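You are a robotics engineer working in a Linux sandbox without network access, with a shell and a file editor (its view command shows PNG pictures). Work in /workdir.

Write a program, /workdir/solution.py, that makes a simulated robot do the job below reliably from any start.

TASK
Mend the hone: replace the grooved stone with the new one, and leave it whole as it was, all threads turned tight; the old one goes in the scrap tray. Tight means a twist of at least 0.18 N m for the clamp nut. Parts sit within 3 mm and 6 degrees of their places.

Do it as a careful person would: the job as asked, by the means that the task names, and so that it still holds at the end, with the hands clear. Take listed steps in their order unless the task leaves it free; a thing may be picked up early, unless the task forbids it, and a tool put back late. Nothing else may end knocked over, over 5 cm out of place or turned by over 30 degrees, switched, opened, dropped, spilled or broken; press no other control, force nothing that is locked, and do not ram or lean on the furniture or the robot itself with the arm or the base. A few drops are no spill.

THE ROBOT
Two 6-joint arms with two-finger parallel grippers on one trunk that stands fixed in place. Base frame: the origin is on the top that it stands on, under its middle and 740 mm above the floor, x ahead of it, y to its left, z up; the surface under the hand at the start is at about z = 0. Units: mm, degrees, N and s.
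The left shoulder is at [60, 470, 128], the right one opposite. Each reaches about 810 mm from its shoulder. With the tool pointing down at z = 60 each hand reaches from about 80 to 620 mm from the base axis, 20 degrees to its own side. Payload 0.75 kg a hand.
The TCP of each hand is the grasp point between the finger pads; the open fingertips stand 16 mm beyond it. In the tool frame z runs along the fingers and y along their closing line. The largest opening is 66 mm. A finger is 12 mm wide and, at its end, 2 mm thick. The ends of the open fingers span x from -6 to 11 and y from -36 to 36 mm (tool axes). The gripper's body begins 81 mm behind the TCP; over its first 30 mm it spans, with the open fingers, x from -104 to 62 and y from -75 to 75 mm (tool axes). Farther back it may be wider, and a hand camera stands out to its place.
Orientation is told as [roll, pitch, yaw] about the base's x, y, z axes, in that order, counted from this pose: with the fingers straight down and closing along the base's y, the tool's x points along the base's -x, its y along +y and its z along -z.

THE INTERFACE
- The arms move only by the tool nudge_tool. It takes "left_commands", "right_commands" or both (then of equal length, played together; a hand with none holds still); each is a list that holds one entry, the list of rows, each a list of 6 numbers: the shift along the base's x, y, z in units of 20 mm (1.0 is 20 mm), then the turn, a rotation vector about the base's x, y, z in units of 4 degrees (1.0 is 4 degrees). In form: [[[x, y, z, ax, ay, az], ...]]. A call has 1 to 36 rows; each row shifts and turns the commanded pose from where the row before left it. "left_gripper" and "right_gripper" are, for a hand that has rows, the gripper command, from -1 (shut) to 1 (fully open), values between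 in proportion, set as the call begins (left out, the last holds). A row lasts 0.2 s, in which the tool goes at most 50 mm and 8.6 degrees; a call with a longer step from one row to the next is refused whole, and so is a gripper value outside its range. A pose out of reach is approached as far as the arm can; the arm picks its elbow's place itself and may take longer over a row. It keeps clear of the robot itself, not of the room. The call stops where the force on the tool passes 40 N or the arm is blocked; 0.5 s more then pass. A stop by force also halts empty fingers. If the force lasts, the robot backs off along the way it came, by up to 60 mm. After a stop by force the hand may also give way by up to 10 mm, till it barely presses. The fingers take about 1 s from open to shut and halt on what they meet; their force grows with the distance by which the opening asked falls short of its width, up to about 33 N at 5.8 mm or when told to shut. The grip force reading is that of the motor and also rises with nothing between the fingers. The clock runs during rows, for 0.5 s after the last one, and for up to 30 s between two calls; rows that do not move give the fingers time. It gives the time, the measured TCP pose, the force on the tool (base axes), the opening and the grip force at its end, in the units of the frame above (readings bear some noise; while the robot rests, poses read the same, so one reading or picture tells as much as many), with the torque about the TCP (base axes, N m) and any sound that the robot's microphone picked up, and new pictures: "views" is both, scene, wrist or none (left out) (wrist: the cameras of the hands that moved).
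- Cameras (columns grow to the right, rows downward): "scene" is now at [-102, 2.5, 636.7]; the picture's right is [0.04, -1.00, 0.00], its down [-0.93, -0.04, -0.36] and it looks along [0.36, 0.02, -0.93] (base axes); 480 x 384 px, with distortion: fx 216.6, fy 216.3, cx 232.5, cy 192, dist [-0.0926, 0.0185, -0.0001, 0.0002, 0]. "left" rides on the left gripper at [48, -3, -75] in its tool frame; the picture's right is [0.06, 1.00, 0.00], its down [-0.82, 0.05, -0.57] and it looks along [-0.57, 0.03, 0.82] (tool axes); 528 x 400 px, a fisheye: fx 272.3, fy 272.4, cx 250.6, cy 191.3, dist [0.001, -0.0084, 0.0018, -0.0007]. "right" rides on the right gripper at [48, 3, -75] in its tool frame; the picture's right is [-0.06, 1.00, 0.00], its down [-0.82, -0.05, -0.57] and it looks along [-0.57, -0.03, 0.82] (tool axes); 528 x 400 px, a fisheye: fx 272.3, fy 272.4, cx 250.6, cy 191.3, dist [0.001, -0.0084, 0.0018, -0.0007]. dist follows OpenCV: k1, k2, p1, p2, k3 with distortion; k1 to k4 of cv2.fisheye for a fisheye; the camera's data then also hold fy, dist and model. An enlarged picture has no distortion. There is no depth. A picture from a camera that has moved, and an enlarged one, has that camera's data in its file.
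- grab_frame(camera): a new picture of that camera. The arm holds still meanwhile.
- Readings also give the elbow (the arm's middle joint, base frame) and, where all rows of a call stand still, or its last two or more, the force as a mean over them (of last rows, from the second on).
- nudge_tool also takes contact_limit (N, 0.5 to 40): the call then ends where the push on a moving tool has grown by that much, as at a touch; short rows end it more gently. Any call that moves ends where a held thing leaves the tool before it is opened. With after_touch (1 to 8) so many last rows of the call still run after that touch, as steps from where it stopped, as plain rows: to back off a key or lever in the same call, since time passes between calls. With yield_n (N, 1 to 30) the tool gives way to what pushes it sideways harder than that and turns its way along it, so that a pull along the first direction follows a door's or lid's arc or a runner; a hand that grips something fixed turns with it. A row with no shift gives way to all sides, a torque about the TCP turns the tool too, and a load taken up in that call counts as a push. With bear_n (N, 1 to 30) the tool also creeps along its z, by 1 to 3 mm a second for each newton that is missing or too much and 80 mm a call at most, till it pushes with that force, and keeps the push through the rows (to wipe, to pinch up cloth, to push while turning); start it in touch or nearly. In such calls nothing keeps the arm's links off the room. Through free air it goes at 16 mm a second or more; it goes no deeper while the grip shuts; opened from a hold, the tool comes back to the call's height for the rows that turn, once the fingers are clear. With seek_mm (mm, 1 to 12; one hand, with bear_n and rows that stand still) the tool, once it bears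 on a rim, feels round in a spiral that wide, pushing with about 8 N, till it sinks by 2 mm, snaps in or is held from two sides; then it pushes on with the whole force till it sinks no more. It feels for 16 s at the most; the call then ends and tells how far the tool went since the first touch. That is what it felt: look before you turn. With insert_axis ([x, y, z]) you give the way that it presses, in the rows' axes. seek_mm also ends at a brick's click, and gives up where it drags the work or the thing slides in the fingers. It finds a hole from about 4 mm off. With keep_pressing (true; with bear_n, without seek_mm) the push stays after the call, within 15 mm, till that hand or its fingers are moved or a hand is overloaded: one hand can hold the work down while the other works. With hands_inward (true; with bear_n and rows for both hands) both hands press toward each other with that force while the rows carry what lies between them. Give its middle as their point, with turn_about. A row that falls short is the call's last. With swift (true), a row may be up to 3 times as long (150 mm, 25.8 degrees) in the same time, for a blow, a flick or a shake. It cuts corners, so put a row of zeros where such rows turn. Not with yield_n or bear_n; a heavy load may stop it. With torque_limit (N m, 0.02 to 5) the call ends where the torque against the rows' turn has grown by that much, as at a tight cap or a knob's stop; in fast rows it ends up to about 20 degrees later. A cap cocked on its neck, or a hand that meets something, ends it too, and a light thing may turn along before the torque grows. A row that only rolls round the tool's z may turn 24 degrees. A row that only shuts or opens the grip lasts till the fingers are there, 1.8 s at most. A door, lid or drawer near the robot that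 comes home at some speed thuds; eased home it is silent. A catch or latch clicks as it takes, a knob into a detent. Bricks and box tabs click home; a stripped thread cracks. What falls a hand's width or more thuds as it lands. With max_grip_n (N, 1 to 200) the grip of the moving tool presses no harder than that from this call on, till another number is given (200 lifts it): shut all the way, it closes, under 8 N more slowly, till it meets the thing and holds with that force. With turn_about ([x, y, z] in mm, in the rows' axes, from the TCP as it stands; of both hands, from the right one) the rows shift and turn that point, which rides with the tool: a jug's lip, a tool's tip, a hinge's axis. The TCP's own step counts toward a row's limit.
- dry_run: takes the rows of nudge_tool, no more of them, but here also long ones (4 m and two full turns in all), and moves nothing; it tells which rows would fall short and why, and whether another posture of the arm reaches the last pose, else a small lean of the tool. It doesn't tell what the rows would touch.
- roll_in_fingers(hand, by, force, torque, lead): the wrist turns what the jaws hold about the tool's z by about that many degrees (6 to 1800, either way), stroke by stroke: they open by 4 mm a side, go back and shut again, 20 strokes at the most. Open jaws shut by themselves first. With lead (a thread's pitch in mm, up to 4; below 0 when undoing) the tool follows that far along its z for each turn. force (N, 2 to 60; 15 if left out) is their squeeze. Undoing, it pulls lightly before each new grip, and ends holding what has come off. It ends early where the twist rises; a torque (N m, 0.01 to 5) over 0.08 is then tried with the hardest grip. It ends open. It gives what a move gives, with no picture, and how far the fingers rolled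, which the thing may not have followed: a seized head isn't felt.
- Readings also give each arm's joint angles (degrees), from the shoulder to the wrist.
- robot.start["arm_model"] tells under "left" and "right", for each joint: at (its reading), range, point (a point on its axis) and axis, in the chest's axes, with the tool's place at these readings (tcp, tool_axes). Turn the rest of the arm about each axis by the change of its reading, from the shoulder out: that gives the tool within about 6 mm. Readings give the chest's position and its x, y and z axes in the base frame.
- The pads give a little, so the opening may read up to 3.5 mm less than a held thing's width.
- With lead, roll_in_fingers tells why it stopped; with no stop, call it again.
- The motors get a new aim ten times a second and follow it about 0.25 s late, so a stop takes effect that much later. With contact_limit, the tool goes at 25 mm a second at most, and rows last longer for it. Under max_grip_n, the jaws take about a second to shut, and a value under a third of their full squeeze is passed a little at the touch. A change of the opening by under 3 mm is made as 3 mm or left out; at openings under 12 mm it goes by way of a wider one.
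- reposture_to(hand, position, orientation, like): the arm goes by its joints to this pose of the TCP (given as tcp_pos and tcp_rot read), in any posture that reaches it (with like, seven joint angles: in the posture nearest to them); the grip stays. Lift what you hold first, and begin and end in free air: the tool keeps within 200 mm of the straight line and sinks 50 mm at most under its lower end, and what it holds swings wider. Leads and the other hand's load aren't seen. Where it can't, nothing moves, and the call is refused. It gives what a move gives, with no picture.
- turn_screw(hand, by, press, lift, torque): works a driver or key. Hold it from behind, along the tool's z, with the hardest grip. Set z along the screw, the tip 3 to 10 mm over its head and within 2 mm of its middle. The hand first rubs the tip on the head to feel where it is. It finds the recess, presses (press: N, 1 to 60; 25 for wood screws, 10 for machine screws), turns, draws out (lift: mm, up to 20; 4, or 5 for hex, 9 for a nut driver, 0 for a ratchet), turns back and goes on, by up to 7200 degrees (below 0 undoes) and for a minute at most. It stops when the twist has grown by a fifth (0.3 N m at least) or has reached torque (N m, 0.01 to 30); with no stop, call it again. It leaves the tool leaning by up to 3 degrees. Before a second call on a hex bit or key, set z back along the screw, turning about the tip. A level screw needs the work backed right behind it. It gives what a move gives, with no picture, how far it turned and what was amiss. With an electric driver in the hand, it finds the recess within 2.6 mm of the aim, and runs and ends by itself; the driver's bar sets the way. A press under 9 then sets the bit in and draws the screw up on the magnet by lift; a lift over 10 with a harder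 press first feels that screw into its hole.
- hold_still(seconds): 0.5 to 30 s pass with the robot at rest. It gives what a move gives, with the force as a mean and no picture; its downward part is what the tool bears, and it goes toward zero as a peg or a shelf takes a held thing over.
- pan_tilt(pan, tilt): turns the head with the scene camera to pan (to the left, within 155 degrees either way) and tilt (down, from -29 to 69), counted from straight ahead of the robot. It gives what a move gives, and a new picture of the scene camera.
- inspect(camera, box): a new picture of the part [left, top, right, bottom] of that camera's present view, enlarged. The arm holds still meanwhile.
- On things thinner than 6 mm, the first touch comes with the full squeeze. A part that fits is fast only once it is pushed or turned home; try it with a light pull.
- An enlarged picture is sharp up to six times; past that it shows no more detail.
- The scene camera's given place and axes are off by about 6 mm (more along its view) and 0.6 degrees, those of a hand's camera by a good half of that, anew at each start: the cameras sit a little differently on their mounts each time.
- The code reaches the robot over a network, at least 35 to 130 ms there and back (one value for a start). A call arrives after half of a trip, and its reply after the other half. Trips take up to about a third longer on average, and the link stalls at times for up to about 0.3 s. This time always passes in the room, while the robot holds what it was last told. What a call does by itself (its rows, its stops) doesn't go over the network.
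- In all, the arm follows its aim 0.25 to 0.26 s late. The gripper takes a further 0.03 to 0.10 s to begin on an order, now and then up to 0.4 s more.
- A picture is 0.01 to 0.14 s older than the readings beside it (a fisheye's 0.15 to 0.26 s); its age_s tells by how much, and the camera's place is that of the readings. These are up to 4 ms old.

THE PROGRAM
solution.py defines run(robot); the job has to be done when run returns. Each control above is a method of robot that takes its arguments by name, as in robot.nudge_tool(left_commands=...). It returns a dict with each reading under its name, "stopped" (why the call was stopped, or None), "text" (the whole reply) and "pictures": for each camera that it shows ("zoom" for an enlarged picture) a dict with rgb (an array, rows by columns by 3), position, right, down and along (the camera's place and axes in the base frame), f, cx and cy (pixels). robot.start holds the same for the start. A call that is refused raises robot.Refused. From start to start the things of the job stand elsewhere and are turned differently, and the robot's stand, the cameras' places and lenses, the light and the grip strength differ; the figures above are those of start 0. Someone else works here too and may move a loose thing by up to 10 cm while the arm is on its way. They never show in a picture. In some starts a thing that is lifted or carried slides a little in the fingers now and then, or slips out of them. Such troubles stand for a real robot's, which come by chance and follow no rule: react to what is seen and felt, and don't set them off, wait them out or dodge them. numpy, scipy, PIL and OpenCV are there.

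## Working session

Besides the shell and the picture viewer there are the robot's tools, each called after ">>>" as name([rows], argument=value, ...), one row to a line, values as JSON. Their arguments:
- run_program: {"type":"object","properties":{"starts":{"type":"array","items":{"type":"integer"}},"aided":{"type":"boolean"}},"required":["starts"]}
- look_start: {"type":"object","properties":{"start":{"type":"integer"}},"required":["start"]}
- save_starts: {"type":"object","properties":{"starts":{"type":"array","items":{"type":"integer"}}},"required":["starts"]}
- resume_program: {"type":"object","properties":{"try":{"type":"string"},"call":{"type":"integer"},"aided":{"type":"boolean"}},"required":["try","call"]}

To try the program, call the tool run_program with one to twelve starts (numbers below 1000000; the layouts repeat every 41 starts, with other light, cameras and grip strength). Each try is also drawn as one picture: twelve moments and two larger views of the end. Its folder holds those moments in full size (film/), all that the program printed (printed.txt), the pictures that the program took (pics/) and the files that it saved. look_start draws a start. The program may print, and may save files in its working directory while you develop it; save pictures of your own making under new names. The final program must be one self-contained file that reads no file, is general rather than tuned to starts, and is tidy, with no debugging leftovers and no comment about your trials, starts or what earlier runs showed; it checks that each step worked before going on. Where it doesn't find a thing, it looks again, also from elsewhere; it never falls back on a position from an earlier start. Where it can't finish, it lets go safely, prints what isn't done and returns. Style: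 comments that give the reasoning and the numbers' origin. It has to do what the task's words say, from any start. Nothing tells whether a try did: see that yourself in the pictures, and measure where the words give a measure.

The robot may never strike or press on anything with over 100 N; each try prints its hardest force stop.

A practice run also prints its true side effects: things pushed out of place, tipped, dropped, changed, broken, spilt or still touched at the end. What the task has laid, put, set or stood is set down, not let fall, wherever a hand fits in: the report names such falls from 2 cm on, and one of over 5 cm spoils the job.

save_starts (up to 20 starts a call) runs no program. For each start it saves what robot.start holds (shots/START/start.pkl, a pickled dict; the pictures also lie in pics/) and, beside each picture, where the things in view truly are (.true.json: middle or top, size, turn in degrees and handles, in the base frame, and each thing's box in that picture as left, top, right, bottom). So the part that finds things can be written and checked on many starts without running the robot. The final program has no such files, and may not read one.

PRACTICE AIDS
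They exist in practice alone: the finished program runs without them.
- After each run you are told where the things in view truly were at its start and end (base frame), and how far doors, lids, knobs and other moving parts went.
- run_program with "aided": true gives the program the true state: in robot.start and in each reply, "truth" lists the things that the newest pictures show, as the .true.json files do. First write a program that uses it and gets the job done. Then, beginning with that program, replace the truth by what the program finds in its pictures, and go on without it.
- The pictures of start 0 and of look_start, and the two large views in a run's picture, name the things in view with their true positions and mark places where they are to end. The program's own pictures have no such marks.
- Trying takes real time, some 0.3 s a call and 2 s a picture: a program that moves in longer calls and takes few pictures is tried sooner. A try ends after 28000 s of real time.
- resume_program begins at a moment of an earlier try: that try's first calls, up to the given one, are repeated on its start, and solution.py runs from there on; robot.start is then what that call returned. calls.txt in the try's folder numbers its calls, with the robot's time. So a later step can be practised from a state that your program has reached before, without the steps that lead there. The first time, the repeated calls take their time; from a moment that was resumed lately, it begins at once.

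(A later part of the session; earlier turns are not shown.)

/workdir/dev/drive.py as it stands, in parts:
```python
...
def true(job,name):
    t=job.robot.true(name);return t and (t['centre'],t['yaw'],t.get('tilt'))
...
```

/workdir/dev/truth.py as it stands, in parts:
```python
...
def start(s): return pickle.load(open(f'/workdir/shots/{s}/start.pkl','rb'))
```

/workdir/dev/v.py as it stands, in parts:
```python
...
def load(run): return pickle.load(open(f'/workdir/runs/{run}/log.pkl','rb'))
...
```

```bash
cd /workdir; sed -n 420,810p src/50_job.py; cat dev/drive.py; cat dev/ed.py
```

```text
                        + 60 * sum(ramp(norm(gap(tool, missed)), 30, 0) for missed in part.missed))
                options.append((cost, tool, opening))
        return [option[1:] for option in sorted(options, key=lambda option: option[0])]

    def look_again(self, part):
        """Measures a loose part from just over it; gives how it has to be moved in the mind, or None."""
        hand = part.hand
        view = hand.look()
        if part is not self.nut:
            frame, share = self.fit_part(view, part, part.at, self.leeway(part, 6, 2))
            return frame @ inv(part.at) if share > FITS else None
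        frame, score = self.nut_near(view, flat(*part.at[:2, 3], part.bottom(part.at)), 14, (-7, 0, 7))
        if score < NUT_SEEN or frame[:3, 2] @ part.at[:3, 2] < 0.85:
            return None
        return pose(gap(frame, part.at)[:3])

    def approach(self, part):
        """Brings the open hand just over a loose part, following it if it is moved meanwhile.
        Gives the grasp."""
        hand = part.hand
        for _ in range(4):
            self.locate(part)
            grasp, opening = next((option for option in self.grasps(part)[:40]
                                if hand.reaches(hand.drawn_in(option[0], 9))), (None, 0))
            if grasp is None:
                raise Trouble(f"the {part.title} lies out of the hand's reach")
            log("    grasp", six_of(inv(part.at) @ grasp @ pose(axes=DOWN)).round(), "lean", round(tilt_of(grasp @ pose(axes=DOWN))), "opening", round(opening))
            # The fingertips stay 10 mm over the rim of the tray, which may be close by.
            self.travel(hand, backed(grasp, 50))
            hand.settle(backed(grasp, 32), across=1.5, along=3)
            change = self.look_again(part)
            if change is not None:
                log("    near", six_of(inv(part.at) @ change @ part.at).round(1))
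                part.at, grasp = change @ part.at, change @ grasp
                hand.settle(backed(grasp, 30), across=0.8, along=3, opening=opening)
                return grasp
        raise Trouble(f"the hand does not get over the {part.title}")

    def pick(self, part):
        """Grips a part, on the hone or wherever it lies, and lifts it."""
        hand = part.hand
        if part.mounted:
            self.travel(hand, self.at_hone(hand, (part.seat @ part.grasp)[0, 3], CARRY_HEIGHT), OPEN)
            self.fit_hone(hand, hand.look())
            part.at = hand.hone @ part.seat
            grasp = part.at @ part.grasp
            hand.settle(backed(grasp, 25), across=1.0, along=3, opening=part.widths[1] + 14)
            short = norm(hand.settle(grasp, across=0.6, along=2))
        else:
            grasp = self.approach(part)
            short = hand.lower(grasp, 30, 0, up=-grasp[:3, 2], step=4)
        part.missed.append(grasp)
        if short > 6:
            raise Trouble(f"the fingers do not get down beside the {part.title}")
        hand.grip(0)
        if not any(-4 < hand.opening - width < 8 for width in part.widths.values()):
            raise Trouble(f"the fingers closed to {hand.opening:.0f} mm, not on the {part.title}")
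        part.in_hand = part.nearest(inv(hand.tool) @ part.at, DOWN)
        part.mounted, part.missed = False, []
        hand.go(raised(hand.tool, max(CARRY_HEIGHT - hand.height_over(hand.hone), 30)), step=6)

    def take(self, part):
        """Ends with a part held square. One that can only be gripped askew is set down in the open,
        turned toward upright as far as the gripper can lean, and gripped anew."""
        for _ in range(5):
            if part.in_hand is None:
                self.pick(part)
            if self.measure_hold(part) and part.held_square():
                return
            self.put_down(part)
        raise Trouble(f"the {part.title} does not come to sit square in the fingers")

    def let_go(self, part):
        hand = part.hand
        part.at, part.in_hand = hand.tool @ part.in_hand, None
        hand.grip(hand.opening + 15)
        hand.go(backed(hand.tool, 35), step=10)

    def put(self, part, lie, clearance, doubt):
        """Sets a part down by feel, from a clearance over the pose lie; it has to come to rest within
        doubt of that height."""
        hand = part.hand
        self.travel(hand, raised(lie @ inv(part.in_hand), clearance + 25))
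        self.measure_hold(part)
        target = lie @ inv(part.in_hand)
        hand.settle(raised(target, clearance), across=2.0, along=2.0)
        height = hand.lower(target, clearance, -doubt - 7)
        log("    put at", round(height, 1))
        self.check_hold(part)
        if abs(height) > doubt:
            raise Trouble(f"the {part.title} finds no flat place to lie")
        self.let_go(part)

    def put_down(self, part):
        # The table's height is known to about 8 mm, that of a part held askew less well.
        doubt = 11 if part.held_square() else 22
        self.put(part, self.free_spot(part), doubt + 1, doubt)

    def on_stud(self):
        """Whether the nut is on its stud; if that is in doubt, it is looked for."""
        nut = self.nut
        if not nut.mounted:
            self.locate(nut)
            off = carry(inv(self.near.hone @ NUT_SEAT), nut.at[:3, 3])
            nut.mounted = norm(off[:2]) < 4 and off[2] > -6 and tilt_of(nut.at) < 10
            self.rise = np.clip(off[2], 0, NUT_TRAVEL)
        return nut.mounted

    def set_aside(self, part):
        """Takes a part off the hone; one that has fallen beside it may stay there."""
        if part is self.nut and self.on_stud():
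            self.unscrew()
        elif not part.mounted:
            self.locate(part)
            place = self.in_scene(part.hand, part.at)[:3, 3]
            if not (inside(carry(inv(self.hone), place), PLATE, 45) or inside(carry(inv(self.tray), place), TRAY, 15)):
                return
        if part.in_hand is None:
            self.pick(part)
        self.measure_hold(part)
        self.put_down(part)

    def scrapped(self):
        """Looks whether the grooved stone lies in the tray."""
        self.rest(self.near)
        view = self.scene()
        self.tray = search(view, (HALF_TURN, ringed("solid", TRAY)), self.tray, 130)[0]
        frame, score = search(view, (HALF_TURN, ringed("brown", STONE, "not brown")), self.tray @ flat(0, 0, 15), 60)
        ends = carry(inv(self.tray) @ frame, [(-60, 0, 0), (60, 0, 0)])
        log("    in tray", round(score, 2), ends.round())
        return score > FOUND and (np.abs(ends[:, :2]) < TRAY[1][:2]).all()

    def scrap(self):
        hand, part = self.near, self.old
        if not part.mounted and self.scrapped():
            return
        self.take(part)
        tray, score = search(self.scene(), TRAY_PATTERN, self.tray, 130)
        if score < 0.7:
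            self.rest(hand)
            tray = self.find("scrap tray", TRAY_PATTERN)
        self.tray = tray
        lie = self.for_hand(hand, tray) @ flat(0, 0, TRAY_FLOOR) @ part.lying
        tool = self.handiest(hand, [lie @ flat(0, 0, 0, yaw) @ part.grasp for yaw in (0, 180)])
        self.put(part, tool @ inv(part.grasp), 28, 11)
        if not self.scrapped():
            raise Trouble("the grooved stone is not in the tray")

    # ------------------------------------------------------------ mounting

    @staticmethod
    def off_seat(part, seat):
        return six_of(inv(part.hand.hone @ seat) @ part.hand.tool @ part.in_hand)

    def align(self, part, seat, hover):
        """Brings a held part to hover mm over a seat; gives the tool's pose for the seated part."""
        hand = part.hand
        self.travel(hand, raised(hand.hone @ seat @ inv(part.in_hand), hover + 8))
        for _ in range(4):
            before = hand.hone @ seat @ inv(part.in_hand)
            hand.settle(raised(before, hover), across=0.4)
            self.sight(part)
            target = hand.hone @ seat @ inv(part.in_hand)
            if norm(gap(target, before)) < 1.0:
                break
        hand.settle(raised(target, hover), across=0.4)
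        return target

    def press_home(self, part, seat):
        hand = part.hand
        hand.seek(10, 3)
        try:
            self.sight(part)
            off = self.off_seat(part, seat)
        finally:
            hand.take_aim()
            hand.relax()
        log("    off", part.title, off)
        if off[2] > 4 or norm(off[3:5]) > 3.5:
            raise Trouble(f"the {part.title} stops {off[2]:.0f} mm short of its seat")
        self.let_go(part)
        self.check_seat(part, seat)

    def check_seat(self, part, seat):
        """Looks from above whether a part that was let go sits in its place."""
        hand = part.hand
        self.travel(hand, self.at_hone(hand, seat[0, 3], CARRY_HEIGHT), OPEN)
        view = hand.look()
        self.fit_hone(hand, view)
        frame, share = self.fit_part(view, part, hand.hone @ seat, [8, 8, 8, 1, 5, 5])
        off = six_of(inv(hand.hone @ seat) @ frame)
        log("    seen", part.title, off)
        if share < FITS or norm(off[:2]) > 3 or abs(off[2]) > 5 or norm(off[3:]) > 6:
            raise Trouble(f"the {part.title} does not sit in its place")
        part.mounted = True

    def mount_stone(self):
        hand, part = self.far, self.new
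        self.rest(self.near)
        self.take(part)
        seat = min((part.seat @ flat(0, 0, 0, yaw) for yaw in (0, 180)),
                   key=lambda seat: abs(hand.twist(hand.hone @ seat @ part.grasp)))
        # The block's top comes first, 26 mm over the seat; the stone passes it 2 mm clear.
        target = self.align(part, flat(-2, 0) @ seat, 31)
        hand.go(raised(target, 20), step=4)
        hand.settle(raised(hand.hone @ flat(0.5, 0) @ seat @ inv(part.in_hand), 15), tries=3)
        self.press_home(part, seat)

    def mount_clamp(self):
        self.rest(self.far)
        self.take(self.clamp)
        self.align(self.clamp, CLAMP_SEAT, 28)
        self.press_home(self.clamp, CLAMP_SEAT)

    # ------------------------------------------------------------ the nut

    def stroke_range(self):
        """How far the gripper may turn over the stud, each way."""
        ends = []
        for way in (-15, 15):
            yaw = 0
            while abs(yaw) < 165 and self.headroom(self.near, self.at_hone(self.near, 0, 70, yaw + way)):
                yaw += way
            ends.append(yaw)
        return ends

    def nut_yaw(self):
        """The gripper's turn over the stud, in the terms of at_hone."""
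        return -yaw_of(inv(self.at_hone(self.near, 0, 0)) @ self.near.tool)

    def over_nut(self):
        """Brings the open hand over the nut on its stud, unless it is there already."""
        hand = self.near
        if norm(gap(self.at_hone(hand, 0, 80), hand.tool)[:3]) > 12:
            self.travel(hand, self.at_hone(hand, 0, CARRY_HEIGHT), OPEN)
            self.fit_hone(hand, hand.look())
            hand.settle(self.at_hone(hand, 0, 95), opening=NUT_OPENING)

    def grip_nut(self, yaw, aside=0.0):
        hand = self.near
        hand.roll(yaw - self.nut_yaw())
        hand.settle(self.at_hone(hand, 0, (NUT_SEAT @ self.nut.grasp)[2, 3] + self.rise, yaw) @ pose((-aside, 0, 0)))
        hand.grip(0)
        if self.nut.gripped_along() != 1:
            raise Trouble(f"the fingers closed to {hand.opening:.0f} mm, not on the nut")

    def gauge_nut(self, expected):
        """Measures how high the gripped nut stands on the stud, which is expected to be about so much."""
        hand, nut = self.near, self.nut
        middle = carry(inv(hand.tool) @ hand.hone @ NUT_SEAT, (0, 0, expected))
        nut.in_hand = pose(middle * [1, 0, 1], DOWN)
        self.measure_hold(nut)
        self.rise = self.off_seat(nut, NUT_SEAT)[2]
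        log("    rise", round(expected, 1), round(self.rise, 1))

    def release_nut(self):
        self.nut.in_hand = None
        self.near.grip(NUT_OPENING)

    def nut_lifts(self):
        """Tugs at the gripped nut; the picture tells a nut that rises from fingers that slide."""
        hand, before, rise = self.near, self.near.tool, self.rise
        if not hand.tug():
            return False
        self.gauge_nut(rise + hand.height_over(before))
        if self.rise > rise + 1.5:
            return True
        hand.relax()
        return False

    def unscrew(self):
        hand, nut = self.near, self.nut
        first, last = self.stroke_range()
        self.over_nut()
        for _ in range(0, 12 * 360, last - first):
            self.grip_nut(first)
            hand.roll(last - first)
            self.gauge_nut(min(self.rise + PITCH * (last - first) / 360, NUT_TRAVEL))
            if self.rise > NUT_TRAVEL - 2 and self.nut_lifts():
                nut.mounted = False
                hand.go(raised(hand.tool, 20), step=5)
                hand.roll(-last)
                return
            self.release_nut()
        raise Trouble("the nut does not come off")

    def start_nut(self):
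        hand, nut = self.near, self.nut
        self.take(nut)
        seat = inv(hand.hone) @ self.at_hone(hand, 0, NUT_SEAT[2, 3]) @ pose(axes=DOWN)
        hand.lower(self.align(nut, seat, 14), 14, 2)
        self.sight(nut)
        off = self.off_seat(nut, seat)
        log("    off nut", off)
        if norm(off[:2]) > 1.8 or off[2] > NUT_TRAVEL + 1.5 or norm(off[3:5]) > 4:
            raise Trouble("the nut misses the stud")
        hand.go(raised(hand.tool, -2), free=False)
        hand.swing(nut.in_hand[:3, 3], np.linspace(0, max(self.stroke_range()[0], -60), 9)[1:])
        self.gauge_nut(off[2])
        if self.nut_lifts():
            raise Trouble("the thread does not catch")
        nut.mounted = True
        self.release_nut()

    def mount_nut(self):
        hand = self.near
        if not self.on_stud():
            self.start_nut()
        first, last = self.stroke_range()
        self.over_nut()
        for _ in range(0, 12 * 360, last - first):
            self.grip_nut(last)
            snug = hand.roll(first - last, step=12, torque_limit=0.12)
            if snug:
                hand.relax()
            self.gauge_nut(max(self.rise - PITCH * (last - self.nut_yaw()) / 360, 0))
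            log("    stroke", round(last - self.nut_yaw()), snug, hand.opening)
            self.release_nut()
            if snug and self.rise < 2:
                return
        raise Trouble("the nut does not come to its seat")

    def tighten(self):
        hand = self.near
        self.over_nut()
        # The pads hold best 2.5 mm off the tool's point, where they are widest.
        self.grip_nut(min(self.stroke_range()[1], 45), aside=2.5)
        for _ in range(25):
            hand.swing((2.5, 0, 0), [-3])
            torques = [hand.read("torque")[2]]
            torques += [self.call("hold_still", seconds=0.5)[f"{hand.name}_torque"][2] for _ in range(3)]
            log("    tighten", round(self.nut_yaw()), torques, hand.opening)
            if np.mean(torques) > AIMED_TORQUE or self.nut.gripped_along() != 1:
                break
        hand.relax()
        self.release_nut()
        if np.mean(torques) <= AIMED_TORQUE:
            raise Trouble("the fingers slip before the nut is tight")
        hand.go(raised(hand.tool, 40))
        self.rest(hand)

    # ------------------------------------------------------------ the whole

    def prepare(self):
        self.survey()
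        self.meet_hone(self.far, -81, (120, 90, 66))
        self.rest(self.far)
        self.new.at = self.for_hand(self.far, self.new.at @ self.new.lying)
        self.meet_hone(self.near, 0, (120, 90))

    def recover(self):
        """After a trouble: eases and lifts the hands, and sets down what they still hold."""
        for hand in self.hands:
            if hand.hone is None or hand.tool[2, 3] > 200 and hand.opening > 40:
                continue
            hand.take_aim()
            hand.relax()
            part = self.held_by(hand)
            if part is not None and hand.laden:
                if hand.tug():
                    self.put_down(part)
                    continue
                part.mounted = True
            if part is not None:
                part.at, part.in_hand = hand.tool @ part.in_hand, None
            if hand.shut:
                hand.grip(max(hand.opening + 12, NUT_OPENING))
            hand.go(backed(hand.tool, max(CARRY_HEIGHT - hand.height_over(hand.hone), 0)), step=10)

    def steps(self):
        return [("find the things", self.prepare),
                ("take the nut off", lambda: self.set_aside(self.nut)),
                ("take the clamp off", lambda: self.set_aside(self.clamp)),
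                ("scrap the grooved stone", self.scrap),
                ("lay the new stone in", self.mount_stone),
                ("put the clamp on", self.mount_clamp),
                ("screw the nut on", self.mount_nut),
                ("tighten the nut", self.tighten)]

    def carry_out(self, title, step):
        """Tries a step until it works; tells whether it did."""
        for attempt in range(ATTEMPTS):
            try:
                if attempt:
                    self.recover()
                step()
                return True
            except Trouble as trouble:
                print(f"{title}: {trouble}", self.robot.n)
        return False
import sys,pickle,time; sys.path.insert(0,'/workdir/dev')
from sol import *
from harness import *
import sol
_fit=sol.fit
LOG=open('log.txt','w') if 'runs' not in __import__('os').listdir('.') else sys.stdout
SPY=[None]
T0=time.time()
def log(*a): print(SPY[0] and SPY[0].n,*a,file=LOG,flush=True)
def fit_logged(view,outline,guess,spread,*a,**k):
    r=_fit(view,outline,guess,spread,*a,**k);log('    fit %.2f'%r[1],six_of(inv(guess)@r[0]).round(1));return r
sol.fit=fit_logged
_search=sol.search
def search_logged(view,name,ground,*a,**k):
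    r=_search(view,name,ground,*a,**k);log('    search',name[1][0][0],name[1][1][0],'%.2f'%r[1],r[0][:2,3].round(),round(yaw_of(r[0])));return r
sol.search=search_logged
def begin(robot,run=None,n=None):
    robot=Spy(robot);SPY[0]=robot
    if run is None: return robot,Job(robot)
    job=pickle.load(open(f'/workdir/runs/{run}/state_{n}.pkl','rb'));job.robot=robot;robot.n=n
    for h in job.hands: h.robot=robot
    return robot,job
def save(job,tag=''):
    r=job.robot;job.robot=None
    for h in job.hands: h.robot=None
    pickle.dump(job,open(f'state_{r.n}.pkl','wb'));job.robot=r
    for h in job.hands: h.robot=r
    log('== state',r.n,'t',job.readings['t'],tag,'wall %.0f'%(time.time()-T0))
def show(job,h,tag=''):
    T=inv(h.hone)@h.tool@pose(axes=DOWN)
    print(tag,job.robot.n,T[:3,3].round(1),'tilt %.1f yaw %.0f'%(tilt_of(T),yaw_of(T)),'F',h.read('ft_force'),h.read('torque')[2],'w',h.opening)
def true(job,name):
    t=job.robot.true(name);return t and (t['centre'],t['yaw'],t.get('tilt'))
def lag(h):
    return np.linalg.solve(h.kinematics(np.array(h.read('joint angles'))[MOVING_JOINTS])[1],gap(h.aim,h.tool))
def joints(h): return np.array(h.read('joint angles'))[MOVING_JOINTS]
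sol.log=log

def whole(robot,run=None,n=None,first=0):
    robot,job=begin(robot,run,n)
    for k,(title,step) in list(enumerate(job.steps()))[first:]:
        if not job.carry_out(title,step):
            print('GAVE UP',title);save(job,'gave up');job.scene();job.near.look();job.far.look();return
        save(job,f'{k} {title}')

NAMES={'nut':'clamp nut','clamp':'stone clamp','old':'grooved stone','new':'new stone'}
def drops(job,names,seed,leans=(0,20,40)):
    """Lets parts fall at random places and has them taken up again."""
    rng=np.random.default_rng(seed);robot=job.robot
    for name in names:
        part=getattr(job,name);hand=part.hand
        job.rest(job.far if hand is job.near else job.near)
        if not job.carry_out('take',lambda:job.take(part)): print('GAVE UP');save(job,'gave up');return
        for _ in range(200):
            where=rng.choice(['hone','hone','tray','table']) if hand is job.near else rng.choice(['hone','hone','hone','table'])
            if where=='hone': p=carry(hand.hone,(rng.uniform(-170,50),rng.uniform(-45,45),0))
            elif where=='tray': p=carry(job.for_hand(hand,job.tray),(rng.uniform(-95,95),rng.uniform(-60,60),0))
            else: p=carry(hand.hone,(rng.uniform(80,250) if hand is job.near else rng.uniform(-300,-200),rng.uniform(-60,60),0))
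            t=hand.ground(p,yaw_of(hand.tool)+rng.uniform(-40,40))@pose((0,0,105 if name in('nut','clamp') else 115),DOWN)
            lean=rng.choice(leans);t=t@pose(axes=turn(lean*circle((0,0,0),1,1,rng.uniform(0,7))[0][0]))
            if job.headroom(hand,t) and hand.reach(t)>200 and hand.reaches(t): break
        job.travel(hand,t);part.at,part.in_hand=hand.tool@part.in_hand,None
        hand.grip(OPEN);job.call('hold_still',seconds=2)
        n=robot.n;save(job,f'dropped {name}')
        hand.go(raised(upright(hand.tool),30));job.rest(hand)
        t=robot.true(NAMES[name]);log('TRUE',t and (carry(inv(job.hone),t['centre']).round(),t['yaw'],t.get('tilt',0)))
        n0=robot.n;ok=job.carry_out('take',lambda:job.take(part))
        hand.look();t2=robot.true(NAMES[name],False)
        print(n,name,where,'fell',t and (t['centre'],t.get('tilt',0)),'ok' if ok else 'FAILED',robot.n-n0,'calls, tilt',t2 and t2.get('tilt',0))
        if not ok: return
        if not job.carry_out('down',lambda:(job.take(part),job.put_down(part))): return

def droptest(robot,count=3):
    robot,job=begin(robot);seed=int(abs(robot.start['left_tcp_pos'][0])*10)
    kind=seed%4;steps=job.steps()
    if not job.carry_out(*steps[0]): return
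    if kind==3:
        drops(job,['new']*(count+2),seed);return
    job.carry_out(*steps[1])
    if kind==2: job.carry_out(*steps[2])
    drops(job,['nut']*count if kind<2 else ['clamp','old','clamp','old'][:count+1],seed)
class F:
    def __init__(s,name): s.p='/workdir/src/'+name;s.s=open(s.p).read()
    def rep(s,a,b,n=1):
        assert s.s.count(a)>=1,('missing',a[:70]); assert n!=1 or s.s.count(a)==1,('many',a[:70])
        s.s=s.s.replace(a,b);return s
    def cut(s,a,b,new):
        i=s.s.index(a);j=s.s.index(b,i+1) if b else len(s.s);s.s=s.s[:i]+new+s.s[j:];return s
    def save(s): open(s.p,'w').write(s.s)
```

```bash
cd /workdir; python3 - <<'E'
import json,glob,numpy as np
for s in range(0,41,3):
    f=glob.glob(f'shots/{s}/pics/*scene*.true.json') or glob.glob(f'shots/{s}/*scene*.true.json')
    t=json.load(open(f[0]))
    if s==0: print(str(t)[:700])
    L=t if isinstance(t,list) else t.get('things',t)
    d={x['name']:x for x in L}
    def c(n):
        x=d.get(n);return None if x is None else np.round(x.get('centre') or x.get('top'))[:2]
    n=c('clamp nut')
    print(s,'nut',n,None if n is None else [round(float(np.hypot(n[0]-60,n[1]-y))) for y in (470,-470)],'old',c('grooved stone'),'new',c('new stone'),'tray',c('scrap tray'))
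E
```

```text
{'time_s': 0.0, 'things': [{'name': 'new stone', 'centre': [109.0, 317.0, 13.0], 'size': [130.0, 36.0, 26.0], 'yaw': 39.0, 'tilt': 0, 'foot_top_z': [0.0, 26.0], 'box': [120, 176, 152, 216]}, {'name': 'stone clamp', 'centre': [95.0, -51.0, 45.0], 'size': [78.0, 36.0, 14.0], 'yaw': -90.0, 'tilt': 0, 'foot_top_z': [38.0, 52.0], 'box': [241, 195, 269, 209]}, {'name': 'clamp nut', 'centre': [95.0, -59.0, 59.0], 'size': [26.0, 26.0, 14.0], 'yaw': -90.0, 'tilt': 0, 'foot_top_z': [52.0, 66.0], 'box': [253, 195, 263, 205]}, {'name': 'grooved stone', 'centre': [95.0, 25.0, 25.0], 'size': [130.0, 36.0, 26.0], 'yaw': -90.0, 'tilt': 0, 'foot_top_z': [12.0, 38.0], 'box': [206, 195, 250, 210]}, {'name': 't
0 nut [ 95. -59.] [530, 412] old [95. 25.] new [109. 317.] tray [  12. -238.]
3 nut [145.  -9.] [486, 469] old [145.  75.] new [274. 232.] tray [ 111. -247.]
6 nut [105.  59.] [413, 531] old [105. -25.] new [ 143. -305.] tray [ 34. 236.]
9 nut [145.  -9.] [486, 469] old [145.  75.] new [120. 276.] tray [ 147. -205.]
12 nut [95. -9.] [480, 462] old [95. 75.] new [103. 281.] tray [  16. -213.]
15 nut [145.  -9.] [486, 469] old [145.  75.] new [249. 267.] tray [  40. -200.]
18 nut [145.  -9.] [486, 469] old [145.  75.] new [172. 282.] tray [ 231. -240.]
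21 nut [145.  -9.] [486, 469] old [145.  75.] new [215. 270.] tray [  98. -166.]
24 nut [145.  -9.] [486, 469] old [145.  75.] new [293. 338.] tray [ 139. -203.]
27 nut [105.  59.] [413, 531] old [105. -25.] new [ 147. -336.] tray [ 60. 236.]
30 nut [145.  -9.] [486, 469] old [145.  75.] new [104. 289.] tray [ 114. -231.]
33 nut [145.  -9.] [486, 469] old [145.  75.] new [113. 279.] tray [ 217. -190.]
36 nut [145.  -9.] [486, 469] old [145.  75.] new [244. 138.] tray [  75. -218.]
39 nut [145.  -9.] [486, 469] old [145.  75.] new [228. 293.] tray [ 115. -182.]
```

View /workdir/start0/pics/000_scene.png

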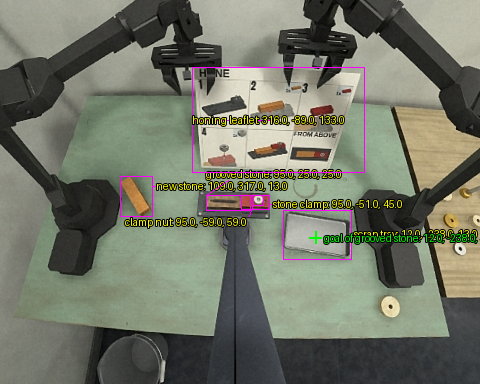

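```bash
cd /workdir/dev; python3 - <<'E'
import pickle,numpy as np
s=pickle.load(open('/workdir/shots/0/start.pkl','rb'))
m=s['arm_model']['right']
for k in m: print(k,np.round(m[k],2).tolist())
P=np.array(m['point']);print([round(float(np.linalg.norm(P[i+1]-P[i]))) for i in range(6)],np.linalg.norm(np.array(m['tcp'])-P[5]),np.linalg.norm(np.array(m['tcp'])-P[6]))
E
grep -n "out of reach" /workdir/runs/045_start1/calls.txt | head -5 | cut -c1-400; tail -5 /workdir/runs/045_start1/printed.txt | cut -c1-300; cat harness.py
```

```text
at [51.14, 13.35, 0.0, 62.91, 0.0, 104.62, 50.82]
range [[-175.0, 175.0], [-104.0, 70.0], [0.0, 0.0], [2.0, 178.0], [-175.0, 175.0], [-105.0, 126.0], [-175.0, 175.0]]
point [[60.0, -470.0, -48.0], [60.0, -470.0, 0.0], [60.0, -470.0, 0.0], [139.8, -370.9, 278.2], [261.7, -219.6, 325.7], [322.7, -144.0, 349.4], [321.7, -145.3, 244.7]]
axis [[0.0, 0.0, 1.0], [-0.78, 0.63, 0.0], [0.0, 0.0, 0.0], [-0.78, 0.63, 0.0], [0.61, 0.76, 0.24], [-0.78, 0.63, -0.0], [-0.01, -0.01, -1.0]]
take: the nut lies out of the hand's reach 349
take: the nut lies out of the hand's reach 395
take: the nut lies out of the hand's reach 441
take: the nut lies out of the hand's reach 487
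125 nut hone fell ([199.0, 108.0, 7.0], 0) FAILED 360 calls, tilt 0
import pickle,os,sys,numpy as np
np.set_printoptions(precision=2,suppress=True,linewidth=170)
class Spy:
    """Records every reply (pictures too) and keeps the truth out of the program's sight."""
    def __init__(s,robot):
        s._r=robot;s.start=robot.start;s.Refused=robot.Refused;s.n=0;s.f=open('spy.pkl','wb');s.truth=robot.start.get('truth');s.notes=[]
        pickle.dump(('start',{},robot.start),s.f)
    def __getattr__(s,name):
        def f(**k):
            r=getattr(s._r,name)(**k);s.n+=1
            if r.get('truth'): s.truth=r['truth']
            pickle.dump((name,k,r),s.f);s.f.flush()
            if r.get('stopped') and 'sank and' not in r['stopped'] and 'torque grew' not in r['stopped']: print(f'  [{s.n}] stopped:',r['stopped'])
            return r
        return f
    def note(s,*a): pickle.dump(('note',{},a),s.f)
    def true(s,name,fresh=True):
        if fresh: s.grab_frame(camera='scene')
        return next((t for t in s.truth if t['name']==name),None)
def read(run):
    out=[]
    with open(f'/workdir/runs/{run}/spy.pkl','rb') as f:
        while True:
            try: out.append(pickle.load(f))
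            except EOFError: return out
class MiniJob:
    def __init__(s,robot): s.robot=robot;s.readings=robot.start
    def call(s,name,**k):
        r=getattr(s.robot,name)(**k);s.readings=r;return r
def save_state(robot,h): robot.note('state',robot.n,h.name,h.mount,h.hone,h.lag)
def load_state(run,h,n):
    for k,_,a in read(run):
        if k=='note' and a[0]=='state' and a[2]==h.name and a[1]<=n: h.mount,h.hone,h.lag=a[3:6]
def extra(r): return [l for l in r['text'].split('\n') if not l.startswith(('left','right_','chest','head'))]Traceback (most recent call last):
  File "<stdin>", line 4, in <module>
    return _wrapfunc(a, 'round', decimals=decimals, out=out)
    return _wrapit(obj, method, *args, **kwds)
    result = getattr(arr, method)(*args, **kwds)
numpy._core._exceptions._UFuncOutputCastingError: Cannot cast ufunc 'multiply' output from dtype('float64') to dtype('bool') with casting rule 'same_kind'
```

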